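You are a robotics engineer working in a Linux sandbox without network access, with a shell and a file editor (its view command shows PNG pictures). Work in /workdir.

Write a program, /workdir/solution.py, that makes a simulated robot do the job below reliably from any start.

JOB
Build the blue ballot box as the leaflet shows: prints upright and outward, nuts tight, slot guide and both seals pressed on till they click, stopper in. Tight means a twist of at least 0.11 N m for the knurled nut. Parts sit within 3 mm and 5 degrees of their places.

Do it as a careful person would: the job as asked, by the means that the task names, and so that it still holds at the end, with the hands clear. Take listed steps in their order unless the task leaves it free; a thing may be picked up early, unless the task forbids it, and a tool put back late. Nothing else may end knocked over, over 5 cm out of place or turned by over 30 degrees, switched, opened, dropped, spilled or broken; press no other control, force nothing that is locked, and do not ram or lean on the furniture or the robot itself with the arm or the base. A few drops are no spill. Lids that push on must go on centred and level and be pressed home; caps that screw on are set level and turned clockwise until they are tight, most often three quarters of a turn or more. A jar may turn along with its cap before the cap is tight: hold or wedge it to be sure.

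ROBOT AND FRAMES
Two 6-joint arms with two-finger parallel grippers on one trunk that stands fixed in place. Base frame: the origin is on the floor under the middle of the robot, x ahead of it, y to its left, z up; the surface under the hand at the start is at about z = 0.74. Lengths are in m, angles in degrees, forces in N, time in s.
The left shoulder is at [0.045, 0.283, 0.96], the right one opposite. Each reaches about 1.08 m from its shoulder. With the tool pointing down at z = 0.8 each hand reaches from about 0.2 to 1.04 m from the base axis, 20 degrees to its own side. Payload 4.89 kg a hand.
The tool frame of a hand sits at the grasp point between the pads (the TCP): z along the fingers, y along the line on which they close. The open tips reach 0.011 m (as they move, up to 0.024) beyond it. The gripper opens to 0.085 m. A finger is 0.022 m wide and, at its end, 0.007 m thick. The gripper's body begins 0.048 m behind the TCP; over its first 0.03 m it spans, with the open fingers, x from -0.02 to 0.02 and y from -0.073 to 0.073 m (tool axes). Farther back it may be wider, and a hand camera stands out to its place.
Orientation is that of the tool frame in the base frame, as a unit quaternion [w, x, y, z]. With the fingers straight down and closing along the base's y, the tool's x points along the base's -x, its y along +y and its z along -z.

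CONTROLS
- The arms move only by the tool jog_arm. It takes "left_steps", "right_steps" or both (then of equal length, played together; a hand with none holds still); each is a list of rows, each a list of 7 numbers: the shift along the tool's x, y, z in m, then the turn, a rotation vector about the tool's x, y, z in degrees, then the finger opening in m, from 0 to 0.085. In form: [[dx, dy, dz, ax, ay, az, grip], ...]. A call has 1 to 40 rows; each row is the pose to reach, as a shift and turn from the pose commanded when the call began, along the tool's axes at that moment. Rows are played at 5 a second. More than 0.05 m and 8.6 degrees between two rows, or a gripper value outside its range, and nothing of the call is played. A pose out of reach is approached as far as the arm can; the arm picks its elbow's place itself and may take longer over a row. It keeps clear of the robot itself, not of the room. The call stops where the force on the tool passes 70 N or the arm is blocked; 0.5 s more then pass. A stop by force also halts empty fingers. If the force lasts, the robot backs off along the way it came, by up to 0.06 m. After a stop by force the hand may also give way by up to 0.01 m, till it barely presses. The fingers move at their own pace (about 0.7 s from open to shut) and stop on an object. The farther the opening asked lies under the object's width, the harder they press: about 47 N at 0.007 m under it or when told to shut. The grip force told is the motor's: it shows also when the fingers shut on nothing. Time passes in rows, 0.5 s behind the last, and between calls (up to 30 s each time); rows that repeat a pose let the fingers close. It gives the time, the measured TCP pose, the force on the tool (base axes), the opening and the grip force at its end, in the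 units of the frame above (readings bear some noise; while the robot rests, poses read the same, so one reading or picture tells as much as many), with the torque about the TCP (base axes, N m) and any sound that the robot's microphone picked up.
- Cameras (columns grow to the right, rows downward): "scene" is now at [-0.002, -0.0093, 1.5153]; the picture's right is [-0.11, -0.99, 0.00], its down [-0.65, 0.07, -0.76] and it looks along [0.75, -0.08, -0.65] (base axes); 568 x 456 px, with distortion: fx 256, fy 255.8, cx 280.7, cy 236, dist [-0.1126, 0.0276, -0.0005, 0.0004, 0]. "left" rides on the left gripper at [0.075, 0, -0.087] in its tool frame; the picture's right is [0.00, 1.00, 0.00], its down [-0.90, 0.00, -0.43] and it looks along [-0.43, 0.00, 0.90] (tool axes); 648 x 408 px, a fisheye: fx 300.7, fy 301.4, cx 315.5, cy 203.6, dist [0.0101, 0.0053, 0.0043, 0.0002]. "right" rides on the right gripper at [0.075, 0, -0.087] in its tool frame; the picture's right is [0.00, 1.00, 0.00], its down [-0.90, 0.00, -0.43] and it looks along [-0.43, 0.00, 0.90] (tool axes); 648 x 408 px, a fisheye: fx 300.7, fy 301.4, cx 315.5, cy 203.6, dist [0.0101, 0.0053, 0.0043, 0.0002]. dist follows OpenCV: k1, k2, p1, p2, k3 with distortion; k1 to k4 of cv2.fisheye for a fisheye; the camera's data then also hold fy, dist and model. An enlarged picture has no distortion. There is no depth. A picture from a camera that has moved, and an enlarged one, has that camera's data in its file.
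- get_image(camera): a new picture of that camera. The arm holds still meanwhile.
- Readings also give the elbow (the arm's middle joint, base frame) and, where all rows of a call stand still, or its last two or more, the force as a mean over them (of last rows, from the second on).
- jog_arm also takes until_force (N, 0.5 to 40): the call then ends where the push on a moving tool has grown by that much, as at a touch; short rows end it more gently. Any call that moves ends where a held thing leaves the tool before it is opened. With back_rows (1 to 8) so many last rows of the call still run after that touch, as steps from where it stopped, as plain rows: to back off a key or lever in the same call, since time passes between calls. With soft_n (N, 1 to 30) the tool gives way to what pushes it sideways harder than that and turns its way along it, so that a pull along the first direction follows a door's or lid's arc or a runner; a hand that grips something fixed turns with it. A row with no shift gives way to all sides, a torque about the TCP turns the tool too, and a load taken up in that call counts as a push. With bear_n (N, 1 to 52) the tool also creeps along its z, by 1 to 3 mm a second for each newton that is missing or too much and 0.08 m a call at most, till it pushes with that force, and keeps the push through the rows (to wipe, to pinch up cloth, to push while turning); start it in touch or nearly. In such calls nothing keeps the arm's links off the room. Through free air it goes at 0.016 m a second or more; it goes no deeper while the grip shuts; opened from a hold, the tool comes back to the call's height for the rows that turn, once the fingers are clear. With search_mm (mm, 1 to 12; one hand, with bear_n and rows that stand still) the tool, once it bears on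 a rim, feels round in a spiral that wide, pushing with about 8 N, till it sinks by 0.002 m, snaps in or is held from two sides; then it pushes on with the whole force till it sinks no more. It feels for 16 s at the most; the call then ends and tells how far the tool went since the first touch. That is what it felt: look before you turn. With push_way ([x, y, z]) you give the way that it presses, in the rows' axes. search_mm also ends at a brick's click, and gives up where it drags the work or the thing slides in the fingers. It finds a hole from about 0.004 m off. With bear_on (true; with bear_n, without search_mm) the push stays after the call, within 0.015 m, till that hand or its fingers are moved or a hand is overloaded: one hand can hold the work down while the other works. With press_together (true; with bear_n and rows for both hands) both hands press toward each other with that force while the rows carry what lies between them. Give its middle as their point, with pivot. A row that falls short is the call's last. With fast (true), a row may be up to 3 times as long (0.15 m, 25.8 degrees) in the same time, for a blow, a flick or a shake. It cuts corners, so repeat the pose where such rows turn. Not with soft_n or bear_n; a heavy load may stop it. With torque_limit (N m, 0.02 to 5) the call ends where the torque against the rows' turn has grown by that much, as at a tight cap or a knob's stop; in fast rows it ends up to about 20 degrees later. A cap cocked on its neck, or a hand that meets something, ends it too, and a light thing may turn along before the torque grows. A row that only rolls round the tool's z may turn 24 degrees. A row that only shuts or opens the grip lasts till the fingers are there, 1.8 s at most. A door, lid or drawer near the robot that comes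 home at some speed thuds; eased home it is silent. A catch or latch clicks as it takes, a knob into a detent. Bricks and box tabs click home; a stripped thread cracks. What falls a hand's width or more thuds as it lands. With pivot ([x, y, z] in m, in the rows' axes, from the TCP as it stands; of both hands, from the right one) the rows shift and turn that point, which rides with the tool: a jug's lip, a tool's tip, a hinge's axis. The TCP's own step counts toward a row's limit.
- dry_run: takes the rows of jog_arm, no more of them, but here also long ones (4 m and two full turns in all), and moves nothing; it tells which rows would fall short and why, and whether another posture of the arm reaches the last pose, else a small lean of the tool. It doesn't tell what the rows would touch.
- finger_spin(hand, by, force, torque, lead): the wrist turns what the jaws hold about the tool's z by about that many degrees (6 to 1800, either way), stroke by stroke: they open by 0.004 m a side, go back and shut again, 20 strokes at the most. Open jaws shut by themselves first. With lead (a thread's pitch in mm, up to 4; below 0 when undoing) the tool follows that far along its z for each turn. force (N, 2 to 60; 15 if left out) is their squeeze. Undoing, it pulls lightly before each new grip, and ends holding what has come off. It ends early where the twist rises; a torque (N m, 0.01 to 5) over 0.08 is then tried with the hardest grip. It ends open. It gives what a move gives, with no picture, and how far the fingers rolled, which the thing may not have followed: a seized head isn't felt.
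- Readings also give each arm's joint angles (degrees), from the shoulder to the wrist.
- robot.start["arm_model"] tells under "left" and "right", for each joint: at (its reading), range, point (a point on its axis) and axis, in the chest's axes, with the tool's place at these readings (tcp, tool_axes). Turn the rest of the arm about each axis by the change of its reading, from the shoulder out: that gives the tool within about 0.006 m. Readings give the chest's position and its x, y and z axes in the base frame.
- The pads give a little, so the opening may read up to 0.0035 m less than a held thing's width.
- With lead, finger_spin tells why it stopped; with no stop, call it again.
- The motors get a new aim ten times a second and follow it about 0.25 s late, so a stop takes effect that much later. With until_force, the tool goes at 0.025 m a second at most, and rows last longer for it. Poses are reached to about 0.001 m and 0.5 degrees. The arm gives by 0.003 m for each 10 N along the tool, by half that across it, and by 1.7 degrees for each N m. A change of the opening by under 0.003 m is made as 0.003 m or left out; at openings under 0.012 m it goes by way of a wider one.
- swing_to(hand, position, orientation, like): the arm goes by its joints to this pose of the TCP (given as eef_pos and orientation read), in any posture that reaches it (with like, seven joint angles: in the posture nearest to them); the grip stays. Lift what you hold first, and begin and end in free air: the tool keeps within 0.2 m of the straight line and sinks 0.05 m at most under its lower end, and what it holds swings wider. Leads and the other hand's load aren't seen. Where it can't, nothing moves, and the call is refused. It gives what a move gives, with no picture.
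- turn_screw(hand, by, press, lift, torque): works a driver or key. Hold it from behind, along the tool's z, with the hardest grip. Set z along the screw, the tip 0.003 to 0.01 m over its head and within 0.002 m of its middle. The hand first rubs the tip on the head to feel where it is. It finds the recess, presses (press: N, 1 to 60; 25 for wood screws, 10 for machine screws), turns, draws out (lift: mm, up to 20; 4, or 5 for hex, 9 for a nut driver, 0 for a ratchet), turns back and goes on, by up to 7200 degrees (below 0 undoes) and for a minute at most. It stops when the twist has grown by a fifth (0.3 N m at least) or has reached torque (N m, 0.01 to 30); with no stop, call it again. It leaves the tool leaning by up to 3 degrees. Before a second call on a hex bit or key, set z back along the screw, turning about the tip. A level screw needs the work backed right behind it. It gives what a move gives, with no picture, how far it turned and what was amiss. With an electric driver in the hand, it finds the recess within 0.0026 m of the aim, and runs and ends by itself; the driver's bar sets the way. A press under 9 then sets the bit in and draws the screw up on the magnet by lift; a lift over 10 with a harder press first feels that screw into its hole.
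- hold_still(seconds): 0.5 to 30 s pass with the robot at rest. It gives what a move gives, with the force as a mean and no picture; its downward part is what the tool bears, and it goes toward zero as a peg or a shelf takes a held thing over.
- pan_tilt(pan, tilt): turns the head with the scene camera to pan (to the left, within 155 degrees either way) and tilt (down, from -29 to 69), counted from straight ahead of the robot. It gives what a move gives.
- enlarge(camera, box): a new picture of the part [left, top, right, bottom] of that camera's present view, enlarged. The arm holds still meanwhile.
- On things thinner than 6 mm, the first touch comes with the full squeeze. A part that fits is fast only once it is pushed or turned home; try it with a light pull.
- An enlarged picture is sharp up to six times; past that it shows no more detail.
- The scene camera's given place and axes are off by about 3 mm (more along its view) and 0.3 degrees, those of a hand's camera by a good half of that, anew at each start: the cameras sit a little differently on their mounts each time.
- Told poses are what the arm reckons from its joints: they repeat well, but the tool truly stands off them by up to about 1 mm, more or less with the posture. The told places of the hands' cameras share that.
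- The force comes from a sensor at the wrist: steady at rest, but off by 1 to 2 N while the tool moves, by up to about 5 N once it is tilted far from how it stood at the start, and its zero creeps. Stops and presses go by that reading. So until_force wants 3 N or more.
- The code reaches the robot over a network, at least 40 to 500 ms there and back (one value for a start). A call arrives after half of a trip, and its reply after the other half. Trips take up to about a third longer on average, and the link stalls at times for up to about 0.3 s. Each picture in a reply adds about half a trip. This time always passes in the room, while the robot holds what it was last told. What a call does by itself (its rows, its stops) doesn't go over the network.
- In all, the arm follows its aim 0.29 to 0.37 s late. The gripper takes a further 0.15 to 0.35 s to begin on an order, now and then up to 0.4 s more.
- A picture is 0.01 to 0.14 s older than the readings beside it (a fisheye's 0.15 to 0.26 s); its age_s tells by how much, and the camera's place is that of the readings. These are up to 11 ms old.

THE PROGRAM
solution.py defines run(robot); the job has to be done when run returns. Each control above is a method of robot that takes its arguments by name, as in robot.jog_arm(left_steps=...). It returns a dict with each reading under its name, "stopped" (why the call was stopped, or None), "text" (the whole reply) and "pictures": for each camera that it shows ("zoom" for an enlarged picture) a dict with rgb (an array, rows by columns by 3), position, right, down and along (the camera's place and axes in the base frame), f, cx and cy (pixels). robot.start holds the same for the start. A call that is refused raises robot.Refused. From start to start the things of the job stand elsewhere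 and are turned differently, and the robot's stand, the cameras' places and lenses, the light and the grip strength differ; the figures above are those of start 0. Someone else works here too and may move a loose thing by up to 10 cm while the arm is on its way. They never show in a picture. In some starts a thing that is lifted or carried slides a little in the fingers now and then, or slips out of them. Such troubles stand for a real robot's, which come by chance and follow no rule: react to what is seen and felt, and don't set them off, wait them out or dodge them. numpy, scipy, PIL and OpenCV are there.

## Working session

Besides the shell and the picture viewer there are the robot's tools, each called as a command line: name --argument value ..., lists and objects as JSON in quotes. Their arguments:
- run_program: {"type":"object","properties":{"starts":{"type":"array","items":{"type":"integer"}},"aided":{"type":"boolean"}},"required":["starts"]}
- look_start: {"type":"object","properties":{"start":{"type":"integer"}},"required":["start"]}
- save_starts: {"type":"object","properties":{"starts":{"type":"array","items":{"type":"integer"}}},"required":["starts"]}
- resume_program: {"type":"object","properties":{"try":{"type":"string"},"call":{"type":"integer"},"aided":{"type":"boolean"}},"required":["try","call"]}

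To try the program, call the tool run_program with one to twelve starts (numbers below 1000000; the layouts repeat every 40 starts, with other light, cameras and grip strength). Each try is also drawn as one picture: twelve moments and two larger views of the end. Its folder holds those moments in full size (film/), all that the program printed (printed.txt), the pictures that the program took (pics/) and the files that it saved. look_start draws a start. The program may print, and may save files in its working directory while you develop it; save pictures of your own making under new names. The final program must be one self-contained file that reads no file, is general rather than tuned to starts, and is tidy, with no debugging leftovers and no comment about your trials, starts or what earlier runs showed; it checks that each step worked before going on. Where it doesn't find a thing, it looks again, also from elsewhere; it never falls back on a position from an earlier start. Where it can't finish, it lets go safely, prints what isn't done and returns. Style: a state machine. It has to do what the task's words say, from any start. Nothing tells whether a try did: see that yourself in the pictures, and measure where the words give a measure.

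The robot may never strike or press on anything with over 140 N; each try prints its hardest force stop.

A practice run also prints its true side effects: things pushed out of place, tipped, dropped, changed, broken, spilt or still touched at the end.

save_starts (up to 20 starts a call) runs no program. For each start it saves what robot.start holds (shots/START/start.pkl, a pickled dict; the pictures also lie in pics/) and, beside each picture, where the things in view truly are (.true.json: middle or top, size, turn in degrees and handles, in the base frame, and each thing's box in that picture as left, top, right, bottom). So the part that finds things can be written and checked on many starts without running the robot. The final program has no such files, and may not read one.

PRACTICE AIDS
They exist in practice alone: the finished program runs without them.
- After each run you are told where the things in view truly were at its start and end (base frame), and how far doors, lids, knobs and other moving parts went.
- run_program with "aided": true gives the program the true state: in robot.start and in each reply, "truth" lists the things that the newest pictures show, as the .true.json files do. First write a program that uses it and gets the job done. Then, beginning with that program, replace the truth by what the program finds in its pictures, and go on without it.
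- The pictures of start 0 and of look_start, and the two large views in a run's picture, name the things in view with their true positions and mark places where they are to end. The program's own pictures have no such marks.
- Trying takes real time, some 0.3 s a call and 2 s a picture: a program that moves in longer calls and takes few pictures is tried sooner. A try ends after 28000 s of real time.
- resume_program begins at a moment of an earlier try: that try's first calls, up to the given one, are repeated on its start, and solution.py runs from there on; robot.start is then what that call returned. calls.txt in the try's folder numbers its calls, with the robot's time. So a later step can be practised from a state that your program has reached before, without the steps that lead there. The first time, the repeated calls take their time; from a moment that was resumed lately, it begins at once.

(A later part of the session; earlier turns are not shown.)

```bash
cd /workdir; ls dev runs; cat dev/build.sh; cat dev/p1_geom.py dev/p2_shapes.py
```

```text
dev:
build.sh
debug.py
e1.py
e2.py
e3.py
e4.py
e5.py
e6.py
e7.py
e8.py
kin.py
lib0.py
meas.py
mont.py
p1_geom.py
p2_shapes.py
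p3_vision.py
p4_find.py
p5_arm.py
p6_bench.py
tools.py

runs:
003_start0
004_start0
005_start0
006_start0
007_start0
008_start0
009_start0
009_start24
009_start36
009_start7
010_start36
011_start36
#!/bin/sh
# usage: build.sh [extra files]
cd /workdir && cat dev/p[0-9]_*.py "$@" > solution.py && python3 -c "import ast;ast.parse(open('solution.py').read())"
"""Builds the blue ballot box with two arms and their hand cameras.

The right hand fits every part. The left hand fetches the panels and passes them over.
Parts are found by colour or shape, then measured by fitting their edges in enlarged pictures.
Poses are 4 x 4 matrices in the base frame; lengths are in m, angles in degrees.
"""
import functools
import itertools

import cv2
import numpy as np
from scipy.spatial import ConvexHull
from scipy.spatial.transform import Rotation

# ---------------------------------------------------------------- poses

MM = 0.001
TABLE = 0.74
UP = np.array([0.0, 0.0, 1.0])


def at(x=0.0, y=0.0, z=0.0):
    T = np.eye(4)
    T[:3, 3] = x, y, z
    return T


def turned(rotvec):
    T = np.eye(4)
    T[:3, :3] = cv2.Rodrigues(np.radians(np.asarray(rotvec, float)))[0]
    return T


def rx(angle):
    return turned([angle, 0, 0])


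def ry(angle):
    return turned([0, angle, 0])


def rz(angle):
    return turned([0, 0, angle])


def inv(T):
    out = np.eye(4)
    out[:3, :3] = T[:3, :3].T
    out[:3, 3] = -T[:3, :3].T @ T[:3, 3]
    return out


def apply(T, points):
    return np.asarray(points, float) @ T[:3, :3].T + T[:3, 3]


def norm(v):
    return np.linalg.norm(v, axis=-1)


def unit(v):
    return v / np.maximum(norm(v), 1e-12)[..., None]


def rotvec_of(T):
    return Rotation.from_matrix(T[:3, :3]).as_rotvec(degrees=True)


def nudge(step):
    """The pose made of a shift (first three numbers) and a rotation vector (last three)."""
    return at(*step[:3]) @ turned(step[3:])


def yaw_of(T):
    return np.degrees(np.arctan2(T[1, 0], T[0, 0]))


def lean_of(T):
    return np.degrees(np.arccos(np.clip(T[2, 2], -1, 1)))


def angle_between(A, B):
    return norm(rotvec_of(inv(A) @ B))


def apart(A, B):
    return norm(A[:3, 3] - B[:3, 3])


def wrap(angle, period=360.0):
    return (angle + period / 2) % period - period / 2


DOWN = ry(180)


def pointing(yaw, tilt=0.0):
    """A tool that points down, then swung by tilt away from its camera's side."""
    return rz(yaw) @ ry(-tilt) @ DOWN


# ---------------------------------------------------------------- solids

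class Solid:
    """A convex body: its faces hide things, and its edges show in pictures."""

    def __init__(self, points):
        self.points = np.asarray(points, float)
        hull = ConvexHull(self.points)
        normals = hull.equations[:, :3]
        edges = [(*np.delete(hull.simplices[i], k), i, j)
                 for i, near in enumerate(hull.neighbors) for k, j in enumerate(near)
                 if j > i and normals[i] @ normals[j] < 1 - 1e-7]
        a, b, i, j = np.array(edges).T
        self.a, self.b, self.n1, self.n2 = self.points[a], self.points[b], normals[i], normals[j]
        self.planes = np.unique(np.round(hull.equations, 7), axis=0)
        self.low, self.high = self.points.min(0), self.points.max(0)

    def edges(self, eye):
        """The ends of the outline's edges and the sharp creases seen from eye."""
        f1 = ((eye - self.a) * self.n1).sum(1) > 0
        f2 = ((eye - self.a) * self.n2).sum(1) > 0
        seen = (f1 != f2) | (f1 & f2 & ((self.n1 * self.n2).sum(1) < 0.8))
        return self.a[seen], self.b[seen]

    def hides(self, points, eye, grow):
        """Which sight lines from points to eye pass through the body grown by that much."""
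        start = points @ self.planes[:, :3].T + self.planes[:, 3] - grow
        end = self.planes[:, :3] @ eye + self.planes[:, 3] - grow
        rise = end - start
        cross = -start / np.where(np.abs(rise) < 1e-12, 1e-12, rise)
        enter = np.where(rise < 0, cross, 0).max(1).clip(0)
        leave = np.where(rise >= 0, cross, 1).min(1).clip(None, 1)
        return enter < leave


def block(x, y, z):
    """A box from ranges in mm; a single number means plus and minus that."""
    spans = [s if isinstance(s, tuple) else (-s, s) for s in (x, y, z)]
    return Solid(np.array(list(itertools.product(*spans))) * MM)


def circle(radius, z, x=0.0, y=0.0, sides=32):
    a = np.linspace(0, 2 * np.pi, sides + 1)
    return np.stack([x + radius * np.cos(a), y + radius * np.sin(a), np.full_like(a, z)], 1) * MM


def lathe(profile, x=0.0, y=0.0, sides=32):
    """A round body from (radius, height) pairs in mm."""
    return Solid(np.vstack([circle(r, z, x, y, sides)[1:] for r, z in profile]))


def rectangle(x, y, z):
    (x0, x1), (y0, y1) = [s if isinstance(s, tuple) else (-s, s) for s in (x, y)]
    return np.array([[x0, y0, z], [x1, y0, z], [x1, y1, z], [x0, y1, z], [x0, y0, z]]) * MM


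class Shape:
    """A part's model: solids, and further lines that show on it, such as the rims of holes."""

    def __init__(self, solids, lines=(), bulk=None):
        self.solids, self.lines = list(solids), list(lines)
        self.points = np.vstack([s.points for s in self.solids] + self.lines)
        self.low, self.high = self.points.min(0), self.points.max(0)
        self.corners = np.array(list(itertools.product(*zip(self.low, self.high))))
        bulk = bulk or self.solids
        self.middles = np.array([(s.low + s.high) / 2 for s in bulk])
        self.halves = np.array([(s.high - s.low) / 2 for s in bulk])

    def moved(self, T):
        return Shape([Solid(apply(T, s.points)) for s in self.solids], [apply(T, line) for line in self.lines])

    def boxes(self, pose):
        """Its bulk as rows of middle, half sizes and axes."""
        axes = np.tile(pose[:3, :3].T.ravel(), (len(self.middles), 1))
        return np.hstack([apply(pose, self.middles), self.halves, axes])


def clearance(first, second):
    """The gap between two sets of boxes, capped at 5 cm; negative where they overlap."""
    if not len(first) or not len(second):
        return 0.05
    reach = [np.abs(s[:, 6:].reshape(-1, 3, 3) * s[:, 3:6, None]).sum(1) for s in (first, second)]
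    spread = np.abs(first[:, None, :3] - second[None, :, :3]) - reach[0][:, None] - reach[1][None]
    i, j = np.nonzero(spread.max(2) < 0.05)
    if not len(i):
        return 0.05
    a, b = first[i], second[j]
    A, B = a[:, 6:].reshape(-1, 3, 3), b[:, 6:].reshape(-1, 3, 3)
    crosses = np.cross(A[:, :, None], B[:, None]).reshape(-1, 9, 3)
    crosses = np.where(norm(crosses)[..., None] > 1e-3, unit(crosses), A[:, :1])
    axes = np.concatenate([A, B, crosses], 1)
    gaps = (np.abs(axes @ (b[:, :3] - a[:, :3])[..., None])
            - np.abs(axes @ A.transpose(0, 2, 1)) @ a[:, 3:6, None]
            - np.abs(axes @ B.transpose(0, 2, 1)) @ b[:, 3:6, None])
    return float(min(0.05, gaps.max(1).min()))



# ---------------------------------------------------------------- the parts, in mm from their feet

FLOOR, RIM, POST_HIGH, PANEL_HIGH, PLATE, SLOT_Y = 8.0, 16.0, 110.0, 109.0, 4.0, -32.0
SIGNS = [(1, 1), (-1, 1), (-1, -1), (1, -1)]
CORNERS = [(90 * i, 65 * j) for i, j in SIGNS]
ROD_TIPS = [152.4, 137.5, 152.4, 137.5]


def rod(corner, foot):
    tip = ROD_TIPS[corner]
    return lathe([(2.5, foot), (2.5, tip - 1.4), (1.5, tip)], *CORNERS[corner], sides=16)


def post_block(i, j):
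    rings = [(2.15, 11, 0), (2.15, 11, POST_HIGH - 2), (3.35, 10, POST_HIGH)]
    return Solid(np.vstack([rectangle((a * i, b * i), (a * j, b * j), z) for a, b, z in rings]))


def panel(half):
    rim = [(half - 2.6, 0), (half, 2.6), (half, PANEL_HIGH - 2.6), (half - 2.6, PANEL_HIGH)]
    return Shape([Solid(np.array([(i * x, y, z) for x, z in rim for i in (-1, 1) for y in (-1.5, 1.5)]) * MM)])


def handle():
    bar = apply(at(0, 14 * MM, 34.8 * MM) @ ry(90), lathe([(4.5, -32), (4.5, 32)], sides=16).points)
    return [Solid(bar)] + [lathe([(4.5, PLATE), (4.5, 30)], x, 14, sides=16) for x in (-40, 40)]


BASE = Shape([block(105.6, 80.6, (0, RIM))] + [rod(k, RIM) for k in range(4)], [rectangle(101.7, 76.7, RIM)])
POST = Shape([post_block(i, j) for i, j in SIGNS] + [lathe([(6, 0), (6, POST_HIGH)])],
             [circle(3, POST_HIGH)], [block(11, 11, (0, POST_HIGH))])
WINDOW, PRINTED = panel(58), panel(83)
TOP = Shape([block(105.5, 80.5, (0, PLATE))] + handle(),
            [circle(3.15, PLATE, x, y) for x, y in CORNERS] + [rectangle(51.2, (SLOT_Y - 8, SLOT_Y + 8), PLATE)],
            [block(105.5, 80.5, (0, PLATE)), block(45, (9, 19), (PLATE, 39.5))])
NUT = Shape([lathe([(9.75, 4.45), (9.75, 13.3), (9.05, 14.05)]), lathe([(7.05, 0), (7.05, 4.45)])],
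            [circle(2.85, 14.05)])
SEAL = Shape([lathe([(8, 0), (8, 15.05), (6, 17.1)])])
GUIDE = Shape([block(55, 14, (7, 19)), block(50.3, 7.4, (0, 7))], [rectangle(45, 4, 19)])
STOPPER = Shape([block(50, 9, (10, 13.2)), block(16.8, 5.8, (13.2, 28)), block(44.2, 3.5, (0, 10))])
HOLDER = Shape([block(110, 25, (0, 10))])
RACK = Shape([block(75, 75, (0, 8)), block((30, 50), 75, (8, 29)), block((-50, -30), 75, (8, 29))])
STAND = Shape([block(55, 20, (0, 5)), block(54, 12, (5, 17))], [rectangle(46, 4.3, 17)])


def finger_tip(gap):
    """How far the tips reach beyond the grasp point at that opening."""
    return -0.0323 + np.sqrt(0.05715 ** 2 - (gap / 2 - 0.005) ** 2)


def pad_outlines(gap):
    """The edges of both pads that stand out against the table in the hand's own picture."""
    y, z = gap / 2 / MM, finger_tip(gap) / MM
    ends = [[(-10.7, y, z - 34), (-10.7, y, z - 4)], [(-7, y, z), (7, y, z)],
            [(11.3, y + 1, z - 1.15), (11.3, y + 5.5, z - 1.15)], [(11.3, y + 6.4, z - 4), (11.3, y + 6.4, z - 11)]]
    return [np.array(line) * [MM, s * MM, MM] for line in ends for s in (-1, 1)]


@functools.lru_cache(None)
def hand_at(opening):
    y, z = opening / 2, finger_tip(opening * MM) / MM
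    seen = [block(20, 42, (-100, -47))]
    for s in (-1, 1):
        seen += [block(11, (s * y, s * (y + 6.5)), (z - 38, z)),
                 block(8, (s * (y + 6), s * (y + 14)), (z - 43, z - 4.5)),
                 block(16, (s * (y + 1), s * (y + 33)), (z - 58, z - 41)),
                 block(20, (s * 6, s * max(67, y + 33)), (-95, z - 56))]
    behind = [block(38, 38, (-290, -100)), block((30, 98), 17, (-118, -80)), block((-56, -30), 17, (-120, -82))]
    return Shape(seen, bulk=seen + behind)


def hand_shape(gap):
    return hand_at(round(gap / MM))
```

```bash
cd /workdir; cat dev/p3_vision.py dev/p4_find.py
```

```text
# ---------------------------------------------------------------- pictures

def camera_of(picture):
    T = at(*picture["position"])
    axes = np.stack([picture[k] for k in ("right", "down", "along")], 1)
    T[:3, :3] = Rotation.from_matrix(axes).as_matrix()
    return T


class View:
    """An enlarged picture, with the camera's pose and what may hide things in it."""

    def __init__(self, picture, camera):
        self.rgb = picture["rgb"].astype(np.float32)
        self.smooth = cv2.GaussianBlur(self.rgb, (0, 0), 0.8)
        self.f = picture["f"]
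        self.centre = np.array([picture["cx"], picture["cy"]])
        self.size = np.array(self.rgb.shape[1::-1])
        self.camera = camera
        self.screens = []
        self.fields = {}
        grain = (self.rgb - self.smooth)[::3, ::3]
        self.faint = max(0.9, 0.6 * float(np.median(norm(grain))))

    @property
    def eye(self):
        return self.camera[:3, 3]

    def project(self, points):
        local = (points - self.eye) @ self.camera[:3, :3]
        return local[..., :2] / np.maximum(local[..., 2:], 1e-3) * self.f + self.centre

    def inside(self, uv, border=0):
        return ((uv >= border) & (uv <= self.size - 1 - border)).all(-1)

    def on_level(self, uv, z):
        """Where the sight lines through these pixels meet the height z."""
        flat = (np.asarray(uv, float) - self.centre) / self.f
        rays = np.concatenate([flat, np.ones_like(flat[..., :1])], -1) @ self.camera[:3, :3].T
        return self.eye + rays * (z - self.eye[2]) / rays[..., 2:]

    def pixel(self, point):
        """The size of a pixel at that point."""
        return float((point - self.eye) @ self.camera[:3, 2]) / self.f

    def hidden(self, points, screens, grow):
        out = np.zeros(len(points), bool)
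        for shape, pose in screens:
            back = inv(pose)
            local, eye = apply(back, points), apply(back, self.eye)
            for solid in shape.solids:
                out |= solid.hides(local, eye, grow)
        return out

    def edge_field(self, blur):
        """Strength and direction of the edges, as a doubled angle, spread over blur pixels."""
        if 0 not in self.fields:
            gx = cv2.Sobel(self.smooth, cv2.CV_32F, 1, 0) / 8
            gy = cv2.Sobel(self.smooth, cv2.CV_32F, 0, 1) / 8
            xx, yy, xy = (gx * gx).sum(2), (gy * gy).sum(2), (gx * gy).sum(2)
            self.fields[0] = np.dstack([xx - yy, 2 * xy]) / (xx + yy + (3 * self.faint) ** 2)[..., None]
        blur = max(1, round(blur))
        if blur not in self.fields:
            self.fields[blur] = cv2.GaussianBlur(self.fields[0], (0, 0), blur)
        return self.fields[blur]


def sample(image, uv):
    """The image's values at pixel places given as rows by columns by 2."""
    uv = uv.astype(np.float32)
    return cv2.remap(image, uv[..., 0], uv[..., 1], cv2.INTER_LINEAR)


def outline(view, shape, pose, screens, spacing=5.0):
    """Points and directions along the shape's visible edges, in its own frame."""
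    eye = apply(inv(pose), view.eye)
    pieces = [s.edges(eye) for s in shape.solids] + [(line[:-1], line[1:]) for line in shape.lines]
    a, b = (np.vstack(p) for p in zip(*pieces))
    length = norm(view.project(apply(pose, a)) - view.project(apply(pose, b))).clip(0, 3000)
    ends = np.cumsum(length)
    marks = np.arange(spacing / 2, ends[-1], spacing)
    k = np.searchsorted(ends, marks)
    points = b[k] - (b - a)[k] * ((ends[k] - marks) / length[k])[:, None]
    ways = unit(b - a)[k]
    keep = view.inside(view.project(apply(pose, points)), 4)
    points, ways = points[keep], ways[keep]
    placed = apply(pose, points)
    keep = ~view.hidden(placed, [(shape, pose)], -0.05 * MM)
    keep &= ~view.hidden(placed, view.screens + list(screens), 0.7 * MM)
    return points[keep], ways[keep]


def across(view, pose, points, ways):
    """Pixel places of edge points, and the directions across the edges there."""
    uv = view.project(apply(pose, points))
    along = unit(view.project(apply(pose, points + ways * 1e-4)) - uv)
    return uv, along[:, ::-1] * [1, -1]


def edge_offsets(view, uv, normals, reach):
    """How far along each normal the likeliest edge lies; nan where there is none."""
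    steps = np.arange(-np.ceil(reach) - 2, np.ceil(reach) + 2.1, 0.5)
    line = uv[:, None] + normals[:, None] * steps[:, None]
    side = (normals[:, ::-1] * [1, -1])[:, None]
    profile = sum(sample(view.smooth, line + side * k) for k in (-2, -1, 0, 1, 2)) / 5
    slope = norm(profile[:, 4:] - profile[:, :-4]) / 2
    slope[~view.inside(line[:, 2:-2], 3)] = 0
    before, here, after = slope[:, :-2], slope[:, 1:-1], slope[:, 2:]
    steps = steps[3:-3]
    peak = (here >= before) & (here > after) & (here > view.faint) & (before * after > 0)
    merit = peak * np.sqrt(here) * np.exp(-(steps / reach) ** 2)
    rows, k = np.arange(len(uv)), merit.argmax(1)
    bend = (before - 2 * here + after)[rows, k]
    fine = 0.25 * (before - after)[rows, k] / np.minimum(bend, -1e-6)
    return np.where(peak[rows, k], steps[k] + fine, np.nan)


def refine(views, shape, pose, spread, screens=(), reach=6.0, prior=None):
    """Fits the shape's pose to the edges; also gives the share of its edges that were seen.

    spread tells how far the pose may be from the prior, along and about the shape's axes.
    """
    prior = pose if prior is None else prior
    spread = np.asarray(spread, float)
    probes = np.array([nudge(s) for s in np.diag([1e-5] * 3 + [5e-3] * 3)])
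    share = 0.0
    for span in (reach, reach, 0.7 * reach, 0.5 * reach, 2.5, 2.0, 2.0):
        span = max(span, 2.0)
        found, total = [], 0
        for view in views:
            points, ways = outline(view, shape, pose, screens)
            if len(points):
                uv, normals = across(view, pose, points, ways)
                offset = edge_offsets(view, uv, normals, span)
                ok = np.isfinite(offset)
                found.append((view, points[ok], normals[ok], uv[ok] + normals[ok] * offset[ok, None]))
                total += len(points)
        if sum(len(f[1]) for f in found) < 8:
            return pose, 0.0

        def misses(T):
            return np.concatenate([((v.project(apply(T, p)) - goal) * n).sum(1) for v, p, n, goal in found])

        for _ in range(3):
            miss = misses(pose)
            slope = np.stack([(misses(pose @ P) - miss) for P in probes], 1) / ([1e-5] * 3 + [5e-3] * 3)
            weight = 1 / (1 + (miss / (0.3 * span)) ** 2) ** 2 * min(1.0, 150 / len(miss))
            off = inv(prior) @ pose
            drift = np.concatenate([off[:3, 3], rotvec_of(off)]) / spread
            J = slope * spread
            step = np.linalg.solve(J.T @ (J * weight[:, None]) + np.eye(6), -J.T @ (weight * miss) - drift)
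            pose = pose @ nudge(step * spread)
        share = float((np.abs(misses(pose)) < 1.0).sum()) / max(total, 30)
    return pose, share


def rank(view, shape, poses, screens, blur):
    """Scores poses that lie near each other by how well the edges follow the shape."""
    middle = poses[len(poses) // 2]
    points, ways = outline(view, shape, middle, screens)
    if not len(points):
        return np.zeros(len(poses))
    pick = np.linspace(0, len(points) - 1, min(len(points), 250)).astype(int)
    points, ways = points[pick], ways[pick]
    turn, shift = poses[:, :3, :3].transpose(0, 2, 1), poses[:, None, :3, 3]
    uv = view.project(points @ turn + shift)
    u, v = np.moveaxis(unit(view.project((points + ways * 1e-4) @ turn + shift) - uv), -1, 0)
    field = sample(view.edge_field(blur), uv)
    return (field[..., 0] * (v * v - u * u) - field[..., 1] * 2 * u * v).mean(1)


def likeliest(view, shape, pose, spread, screens, tries):
    """The best places on a grid within twice the spread of that pose, and its pitch in pixels."""
    points = outline(view, shape, pose, screens)[0]
    if not len(points):
        return [], 0.0
    uv = view.project(apply(pose, points))
    travel = np.array([np.percentile(norm(view.project(apply(pose @ nudge(2 * s), points)) - uv), 80)
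                       for s in np.diag(spread)])
    pitch = 2.5
    while np.prod(2 * np.round(travel / pitch) + 1) > 5000:
        pitch *= 1.1
    counts = np.round(travel / pitch).astype(int)
    cells = np.array(list(itertools.product(*[range(-n, n + 1) for n in counts])))
    steps = cells * 2 * spread / np.maximum(counts, 1)
    poses = np.tile(np.eye(4), (len(steps), 1, 1))
    poses[:, :3, :3] = Rotation.from_rotvec(steps[:, 3:], degrees=True).as_matrix()
    poses[:, :3, 3] = steps[:, :3]
    poses = pose @ poses
    score = rank(view, shape, poses, screens, pitch / 2)
    best = []
    while len(best) < tries and np.isfinite(score.max()):
        best.append(poses[score.argmax()])
        score[np.abs(cells - cells[score.argmax()]).max(1) < 2] = -np.inf
    return best, pitch


def locate(views, shape, pose, spread, screens=(), tries=4):
    """Searches for the shape within twice the spread of that pose, and fits it."""
    spread = np.asarray(spread, float)
    best = pose, 0.0
    for free in (np.ones(6), [1, 1, 0, 0, 0, 0], [1, 0, 1, 0, 0, 0]):
        starts, pitch = likeliest(views[0], shape, best[0], spread * free, screens, tries)
        fits = [refine(views, shape, T, spread, screens, 1.2 * pitch, pose) for T in starts]
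        best, tries = max([best] + fits, key=lambda fit: fit[1]), 1
    return best

# ---------------------------------------------------------------- finding things

MAP_CORNER, MAP_SIZE = np.array([0.54, -0.85]), (580, 1250)
TINTS = {"blue": ((-2.0, 0.45), (-0.1, 3.0)), "yellow": ((-0.15, -4.0), (0.35, -0.52)),
         "red": ((0.42, -0.35), (3.0, 0.6)), "wood": ((0.1, -0.52), (0.42, -0.12)),
         "teal": ((-0.8, 0.0), (-0.13, 0.42)), "table": ((-0.08, -0.08), (0.08, 0.08))}
RESTING = np.array([2 * MM, 2 * MM, 0.4 * MM, 0.15, 0.15, 1.5])
RACK_SLOTS = [at(0, y * MM, 8 * MM) for y in (-54, -18, 18, 54)]
RACK_PANELS = ["window", "window", "printed", "printed"]
SHAPES = {"base": BASE, "post": POST, "window": WINDOW, "printed": PRINTED, "top": TOP, "nut": NUT, "seal": SEAL,
          "guide": GUIDE, "stopper": STOPPER, "holder": HOLDER, "rack": RACK, "stand": STAND}


def from_above(view, image, height):
    """The image as a map of the level that high over the table, at 1 mm a pixel."""
    middle = view.on_level(view.centre, TABLE + height)
    square = middle + 0.05 * np.array([(i, j, 0) for i, j in SIGNS])
    cells = (square[:, :2] - MAP_CORNER) / MM
    warp = cv2.getPerspectiveTransform(np.float32(view.project(square)), np.float32(cells))
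    return cv2.warpPerspective(np.float32(image), warp, MAP_SIZE)


def tinted(view, name):
    """Where the picture has that tint against the table's, and where it is bright enough to tell."""
    logs = np.log(view.smooth + 2)
    ratios, light = logs[..., ::2] - logs[..., 1:2], view.smooth.max(2)
    plain = (norm(ratios - [0.11, -0.18]) < 0.15) & (light > 60)
    if not plain.any():
        return plain, plain
    ratios -= np.median(ratios[plain], 0)
    clear = light > (0.42 if name == "red" else 0.3) * np.median(light[plain])
    return clear & (ratios > TINTS[name][0]).all(2) & (ratios < TINTS[name][1]).all(2), clear


def table_edge(views):
    """How far ahead the table begins."""
    votes = sum(from_above(view, np.dstack([tinted(view, "table")[0], view.rgb[..., 0] >= 0]), 0.0) for view in views)
    plain, seen = votes.sum(0).T
    return MAP_CORNER[0] + np.argmax(plain > 0.5 * seen + 1) * MM


def patches(views, name, height, lengths, widths):
    """Table poses, x along their length, of the patches that have that tint and size (mm)."""
    votes = sum(from_above(view, np.dstack(tinted(view, name)), height) for view in views)
    mask = cv2.morphologyEx(np.uint8(votes[..., 0] > 0.4 * votes[..., 1] + 0.05), cv2.MORPH_OPEN, np.ones((3, 3)))
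    poses = []
    for contour in cv2.findContours(mask, cv2.RETR_EXTERNAL, cv2.CHAIN_APPROX_SIMPLE)[0]:
        middle, size, angle = cv2.minAreaRect(contour)
        if lengths[0] < max(size) < lengths[1] and widths[0] < min(size) < widths[1]:
            poses.append(at(*(MAP_CORNER + np.multiply(middle, MM)), TABLE) @ rz(angle + 90 * (size[1] > size[0])))
    return poses


def bores(views, height):
    """Places of small dark holes with a brighter ring all round, that high over the table."""
    darkness = np.zeros(MAP_SIZE[::-1], np.float32)
    ring = np.zeros((11, 11), np.uint8)
    cv2.circle(ring, (5, 5), 5, 1)
    for view in views:
        grey = from_above(view, view.smooth.mean(2), height)
        hole = cv2.blur(grey, (3, 3))
        darkness = np.maximum(darkness, (cv2.erode(grey, ring) - hole) / (cv2.dilate(grey, ring) + 20))
    peaks = (darkness > 0.22) & (darkness == cv2.dilate(darkness, np.ones((15, 15))))
    return [at(*(MAP_CORNER + cell[::-1] * MM), TABLE) for cell in np.argwhere(peaks)]


def facing(views, shape, pose, count=2):
    """The views that show most of the shape, the best first."""
    def merit(view):
        uv = view.project(apply(pose, shape.corners))
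        return view.inside(uv, 10).mean() - 0.3 * norm(uv.mean(0) - view.centre) / view.size[0]
    ranked = sorted(views, key=merit, reverse=True)[:count]
    return ranked[:1] + [view for view in ranked[1:] if merit(view) > 0.6]


def best_fit(views, shape, guesses, screens=()):
    """The best of the fits from these pairs of pose and spread, with its share."""
    return max((locate(facing(views, shape, pose), shape, pose, spread, screens) for pose, spread in guesses),
               key=lambda fit: fit[1])


def stopper_guesses(T):
    standing = [(T @ at(z=z * MM), RESTING * [1, 1.5, 1.5, 20, 1, 1]) for z in (0, 7)]
    lying = [(T @ at(z=9 * MM) @ rx(s * 90) @ at(z=-14 * MM), RESTING * [1, 0.4, 7, 30, 10, 0.1]) for s in (-1, 1)]
    return standing + lying


def candidates(kind, views):
    """For each place where such a thing may be, the poses and spreads worth fitting."""
    if kind in ("base", "top"):
        return [[(T @ rz(turn), RESTING) for turn in (0, 180)[:1 + (kind == "top")]]
                for T in patches(views, "blue", 8 * MM, (190, 250), (140, 195))]
    if kind == "guide":
        return [[(T, RESTING)] for T in patches(views, "yellow", 16 * MM, (90, 130), (15, 45))]
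    if kind == "stopper":
        return [stopper_guesses(T) for T in patches(views, "red", 16 * MM, (75, 125), (8, 45))]
    if kind == "seal":
        return [[(T, RESTING)] for T in patches(views, "red", 12 * MM, (10, 30), (9, 24))]
    if kind == "stand":
        return [[(T, RESTING * [2, 2, 1, 1, 1, 2])] for T in patches(views, "wood", 10 * MM, (95, 140), (22, 58))]
    if kind == "nut":
        return [[(T, RESTING * [0.5, 0.5, 1, 1, 1, 0.01])] for T in bores(views, 14 * MM)]
    if kind == "post":
        return [[(T @ at(z=10 * MM), RESTING * [0.5, 0.5, 1, 2, 2, 15])] for T in bores(views, 120 * MM)]
    return [[(T @ rz(turn) @ at(y=36 * MM), RESTING * [8, 8, 1, 1, 1, 5]) for turn in (0, 180)]
            for T in patches(views, "teal", 70 * MM, (90, 170), (25, 140))]


FULL_RACK = Shape(RACK.solids + [SHAPES[kind].moved(slot).solids[0] for slot, kind in zip(RACK_SLOTS, RACK_PANELS)])


def find(kind, views, screens, edge):
    """The poses of all such things in the views, each with the share of its edges seen, the best first."""
    shape = FULL_RACK if kind == "rack" else SHAPES[kind]
    places = [guesses for guesses in candidates(kind, views) if guesses[0][0][0, 3] > edge + 6 * MM]
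    fits = sorted((best_fit(views, shape, guesses, screens) for guesses in places), key=lambda fit: -fit[1])
    return [fit for k, fit in enumerate(fits) if all(apart(fit[0], other[0]) > 12 * MM for other in fits[:k])]
```

```bash
cd /workdir; cat dev/p5_arm.py dev/p6_bench.py
```

```text
# ---------------------------------------------------------------- the arms

UPPER_ARM, FOREARM, WRIST_LINK, WRIST_SIDE, HAND_LONG = 0.425, 0.392, 0.1, 0.134, 0.242
WIDE = 0.085


class Trouble(Exception):
    """A step didn't work out."""


def rod_box(a, b, radius):
    along = unit(b - a)
    flat = unit(np.cross(UP, along))
    return np.concatenate([(a + b) / 2, [norm(b - a) / 2 + radius, radius, radius], along, flat, np.cross(along, flat)])


class Arm:
    """One arm with its gripper and camera."""

    def __init__(self, robot, name):
        self.robot, self.name = robot, name
        start = robot.start
        self.side = 1 if name == "left" else -1
        self.shoulder = np.add(start["chest position"], start["arm_model"][name]["point"][0])
        self.lens = start["pictures"][name]
        self.load, self.hold = None, None
        self.read(start)
        self.aim = self.pose
        self.mount = inv(self.pose) @ camera_of(self.lens)
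        self.mount_error = np.eye(4)
        self.grip = WIDE

    def read(self, reply):
        w, x, y, z = reply[self.name + "_orientation"]
        self.pose = at(*reply[self.name + "_eef_pos"])
        self.pose[:3, :3] = Rotation.from_quat([x, y, z, w]).as_matrix()
        self.gap = reply[self.name + "_finger_gap"]
        self.force = np.array(reply.get(self.name + "_mean force", reply[self.name + "_contact_force"]))
        if self.load:
            self.load.pose = self.pose @ self.hold
        return reply

    def wrist(self, position, z):
        """The wrist's centre, the way of the link that leads to it, and the arm plane's normal."""
        centre = position - HAND_LONG * z
        x, y = (centre - self.shoulder)[:2]
        heading = np.arctan2(y, x) + self.side * np.arcsin(min(1.0, WRIST_SIDE / np.hypot(x, y)))
        normal = np.array([-np.sin(heading), np.cos(heading), 0.0])
        return centre, unit(np.cross(z, normal)), normal

    def twist(self, T):
        """The angle of the last joint at that pose."""
        link = self.wrist(T[:3, 3], T[:3, 2])[1]
        return np.degrees(np.arctan2(-link @ T[:3, 1], -link @ T[:3, 0]))

    def tool(self, position, z, twist):
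        link = self.wrist(position, z)[1]
        T = at(*position)
        T[:3, :3] = np.stack([-link, np.cross(link, z), z], 1)
        return T @ rz(-twist)

    def slack(self, T):
        """How much farther the arm could stretch at that pose."""
        centre, link, normal = self.wrist(T[:3, 3], T[:3, 2])
        return UPPER_ARM + FOREARM - norm(np.cross(centre - WRIST_LINK * link - self.shoulder, normal))

    def links(self, T):
        """Boxes round the forearm and the wrist at that pose."""
        centre, link, normal = self.wrist(T[:3, 3], T[:3, 2])
        knee = centre - WRIST_LINK * link
        end = knee + self.side * WRIST_SIDE * normal
        span = min(norm(end - self.shoulder), UPPER_ARM + FOREARM)
        way = unit(end - self.shoulder)
        along = (UPPER_ARM ** 2 - FOREARM ** 2 + span ** 2) / (2 * span)
        elbow = self.shoulder + along * way + np.sqrt(max(0.0, UPPER_ARM ** 2 - along ** 2)) * np.cross(way, normal)
        return np.array([rod_box(elbow, end, 0.045), rod_box(end, knee, 0.05), rod_box(knee, centre, 0.05)])

    def body(self, T, gap, loaded=True):
        """Boxes round the arm's end, the hand and what it holds at that pose."""
        load = [self.load.shape.boxes(T @ self.hold)] if self.load and loaded else []
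        return np.vstack([self.links(T), hand_shape(gap).boxes(T)] + load)

    def within_reach(self, T):
        """The pose, drawn toward the shoulder as far as the reach asks."""
        while self.slack(T) < 3 * MM:
            T = at(*unit((self.shoulder - T[:3, 3]) * [1, 1, 0]) * 4 * MM) @ T
        return T

    def line(self, a, b, step=0.04):
        """Poses from a to b along a straight line, with the last joint turning within its range."""
        ta, tb = self.twist(a), self.twist(b)
        swing = np.degrees(np.arccos(np.clip(a[:3, 2] @ b[:3, 2], -1, 1)))
        count = int(max(apart(a, b) / step, np.hypot(swing, abs(tb - ta) + 60 * apart(a, b)) / 7.5)) + 1
        return [self.tool(a[:3, 3] + s * (b - a)[:3, 3], unit(a[:3, 2] + s * (b - a)[:3, 2]), ta + s * (tb - ta))
                for s in np.arange(1, count + 1) / count]

    def play(self, poses, **options):
        """Moves through these poses; gives the last reply."""
        for first in range(0, len(poses), 20):
            batch = poses[first:first + 20]
            steps = [inv(self.aim) @ T for T in batch]
            rows = [[*map(float, T[:3, 3]), *map(float, rotvec_of(T)), float(self.grip)] for T in steps]
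            reply = self.read(self.robot.jog_arm(**{self.name + "_steps": rows}, **options))
            self.aim = self.pose if reply["stopped"] else batch[-1]
            if reply["stopped"]:
                break
        return reply

    def route(self, goal, obstacles):
        """The lowest free way to the goal: straight, or up, over and down."""
        gap = self.gap if self.load else max(self.gap, self.grip)

        def room(T):
            return clearance(self.body(T, gap), obstacles)

        def free(a, b, margin):
            return all(room(self.within_reach(T)) > margin for T in self.line(a, b, 0.025))

        start = self.aim
        if free(start, goal, 12 * MM):
            return [goal]
        for height in np.arange(min(start[2, 3], goal[2, 3]), 1.2, 0.02):
            a, b = (self.within_reach(at(z=max(0.0, height - T[2, 3])) @ T) for T in (start, goal))
            if (min(room(a), room(b)) > 20 * MM and free(a, b, 20 * MM)
                    and all(free(T, up, min(room(T), 8 * MM) - 4 * MM) for T, up in ((start, a), (goal, b)))):
                return [a, b, goal]
        raise Trouble(f"the {self.name} hand has no free way")

    def travel(self, goal, obstacles):
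        path, last = [], self.aim
        for stop in self.route(goal, obstacles):
            if apart(last, stop) > MM or angle_between(last, stop) > 0.5:
                path += [self.within_reach(T) for T in self.line(last, stop)] + [stop]
            last = stop
        self.arrive(path + [goal])

    def shift(self, goal, step=0.02):
        """A short straight move in free air."""
        self.arrive(self.line(self.aim, goal, step) + [goal] * 2)

    def arrive(self, path):
        if self.play(path)["stopped"] or apart(self.pose, path[-1]) > 6 * MM:
            self.aim = self.pose
            raise Trouble(f"the {self.name} hand was held up on its way")

    def fingers(self, grip):
        self.grip = grip
        return self.play([self.aim] * 2)

    def view(self, points, margin=12):
        """An enlarged picture of the region where these points lie."""
        local = apply(inv(self.pose @ self.mount), points)
        angle = np.arctan2(norm(local[:, :2]), local[:, 2])
        uv = unit(local[:, :2]) * angle[:, None] * self.lens["f"] + [self.lens["cx"], self.lens["cy"]]
        size = np.array(self.lens["rgb"].shape[1::-1])
        low, high = np.clip(uv.min(0) - margin, 0, size), np.clip(uv.max(0) + margin, 0, size)
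        half = np.clip((high - low).max() / 2, 54, size.min() / 2)
        middle = np.clip((low + high) / 2, half, size - half)
        box = [int(v) for v in (*(middle - half), *(middle + half))]
        picture = self.robot.enlarge(camera=self.name, box=box)["pictures"]["zoom"]
        view = View(picture, self.pose @ self.mount_error @ inv(self.pose) @ camera_of(picture))
        view.screens = [(hand_shape(self.gap), self.pose)]
        return view

    def sighting(self, point, distance, yaw, tilt):
        """The pose from which the camera has that point just above its fingers."""
        T = pointing(yaw, tilt)
        return at(*(point - apply(T @ self.mount @ rx(9), [0, 0, distance]))) @ T

    def calibrate(self):
        """Finds how the camera truly sits from where the open fingers show; tells if it worked."""
        self.mount_error = np.eye(4)
        pads = Shape([], [apply(inv(self.mount), line) for line in pad_outlines(self.gap)])
        camera = self.pose @ self.mount
        view = self.view(apply(camera, pads.points))
        view.screens = []
        seen, share = locate([view], pads, camera, [2 * MM, 2 * MM, 3.5 * MM, 0.15, 0.15, 0.15], tries=8)
        self.mount_error = self.mount @ inv(seen) @ self.pose
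        return share > 0.82

# ---------------------------------------------------------------- the things on the table

TABLE_TOP = np.array([[1.0, 0.0, TABLE - 0.05, 0.45, 1.0, 0.05, *np.eye(3).ravel()]])


class Thing:
    def __init__(self, kind, pose, carrier=None):
        self.kind, self.shape, self.pose, self.carrier = kind, SHAPES[kind], pose, carrier
        self.fitted = False

    def boxes(self):
        return self.shape.boxes(self.pose)


class Bench:
    """What is known of the table and the things on it."""

    def __init__(self):
        self.things = []
        self.edge = MAP_CORNER[0]

    def all(self, kind):
        return [thing for thing in self.things if thing.kind == kind]

    def one(self, kind):
        return self.all(kind)[0]

    def add(self, kind, pose, carrier=None):
        self.things.append(Thing(kind, pose, carrier))
        return self.things[-1]

    def move(self, thing, pose):
        """Sets a thing's pose; what it carries goes along."""
        change = pose @ inv(thing.pose)
        thing.pose = pose
        for rider in self.things:
            if rider.carrier is thing:
                self.move(rider, change @ rider.pose)

    def boxes(self, *without):
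        return np.vstack([np.empty((0, 15))] + [thing.boxes() for thing in self.things if thing not in without])

    def screens(self, *without):
        return [(thing.shape, thing.pose) for thing in self.things if thing not in without]

    def survey(self, views):
        """Finds what isn't known yet in these views; gives the kinds that are still missing."""
        self.edge = table_edge(views)
        counts = {"base": 1, "top": 1, "rack": 1, "post": 4, "guide": 1, "stopper": 1, "stand": 1, "seal": 2, "nut": 4}
        for kind, count in counts.items():
            if len(self.all(kind)) < count:
                for pose, share in find(kind, views, self.screens(), self.edge):
                    taken = any(apart(pose, thing.pose) < 0.018 for thing in self.things if kind != "stand")
                    if share > (0.42 if kind == "nut" else 0.55) and not taken and len(self.all(kind)) < count:
                        self.add(kind, pose)
        if self.all("rack") and not self.all("window"):
            for slot, kind in zip(RACK_SLOTS, RACK_PANELS):
                self.add(kind, self.one("rack").pose @ slot, self.one("rack"))
        if len(self.all("post")) == 4 and not self.all("holder"):
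            feet = np.array([post.pose[:3, 3] for post in self.all("post")])
            way = np.linalg.svd(feet - feet.mean(0))[2][0]
            guess = at(*feet.mean(0)[:2], TABLE) @ rz(np.degrees(np.arctan2(way[1], way[0])))
            holder = self.add("holder", best_fit(views, HOLDER, [(guess, RESTING * [2, 2, 1, 1, 1, 1])], self.screens())[0])
            for post in self.all("post"):
                post.carrier = holder
        return [kind for kind, count in counts.items() if len(self.all(kind)) < count and kind != "stand"]


# ---------------------------------------------------------------- grips and seats

class Grip:
    """How a part is pinched across its y (mm): its width there, and the heights that the pads cover."""

    def __init__(self, width, low, high, lift, turn, y=0.0):
        self.width, self.low, self.high, self.lift, self.y = (v * MM for v in (width, low, high, lift, y))
        self.turns = range(0, 360, turn)

    def pinch(self, yaw, tilt, x=0.0):
        """The tool's pose in the part's frame."""
        t = np.radians(abs(tilt))
        aside = 0.15 * MM * tilt
        inset = ((self.high - self.low) / 2 - (10 * MM - abs(aside)) * np.sin(t)) / np.cos(t)
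        return (at(x, self.y, (self.high + self.low) / 2) @ pointing(yaw, tilt)
                @ at(-aside, 0, inset - finger_tip(self.width)))


GRIPS = {"post": Grip(22, 84, 110, 45, 90), "window": Grip(3, 88, 109, 35, 180), "printed": Grip(3, 88, 109, 35, 180),
         "top": Grip(9, 20, 50, 30, 180, y=14), "nut": Grip(20, 3.5, 14, 25, 15), "seal": Grip(16, 3.5, 15, 25, 15),
         "guide": Grip(28, 9, 19, 25, 180), "stopper": Grip(11.6, 14.5, 28, 30, 180)}
STAND_OFF = 0.07


def strain(arm, poses, gap, obstacles):
    """How awkward these poses of an empty hand are; infinite where they can't be taken."""
    slack, twist = min(arm.slack(T) for T in poses), max(abs(arm.twist(T)) for T in poses)
    if slack < 4 * MM or twist > 168:
        return np.inf
    room = min(clearance(arm.body(T, gap, loaded=False), obstacles) for T in poses)
    if room < 1.5 * MM:
        return np.inf
    return twist / 400 + max(0, 1 - slack / 0.025) + 3 * max(0, 1 - room / 0.01)


def approach(T, rise):
    """The poses that a hand passes when it comes to T along its fingers and goes up from there."""
    return [T @ at(z=-d) for d in (0, 0.02, 0.045, STAND_OFF)] + [at(z=rise * s) @ T for s in (0.5, 1)]
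```

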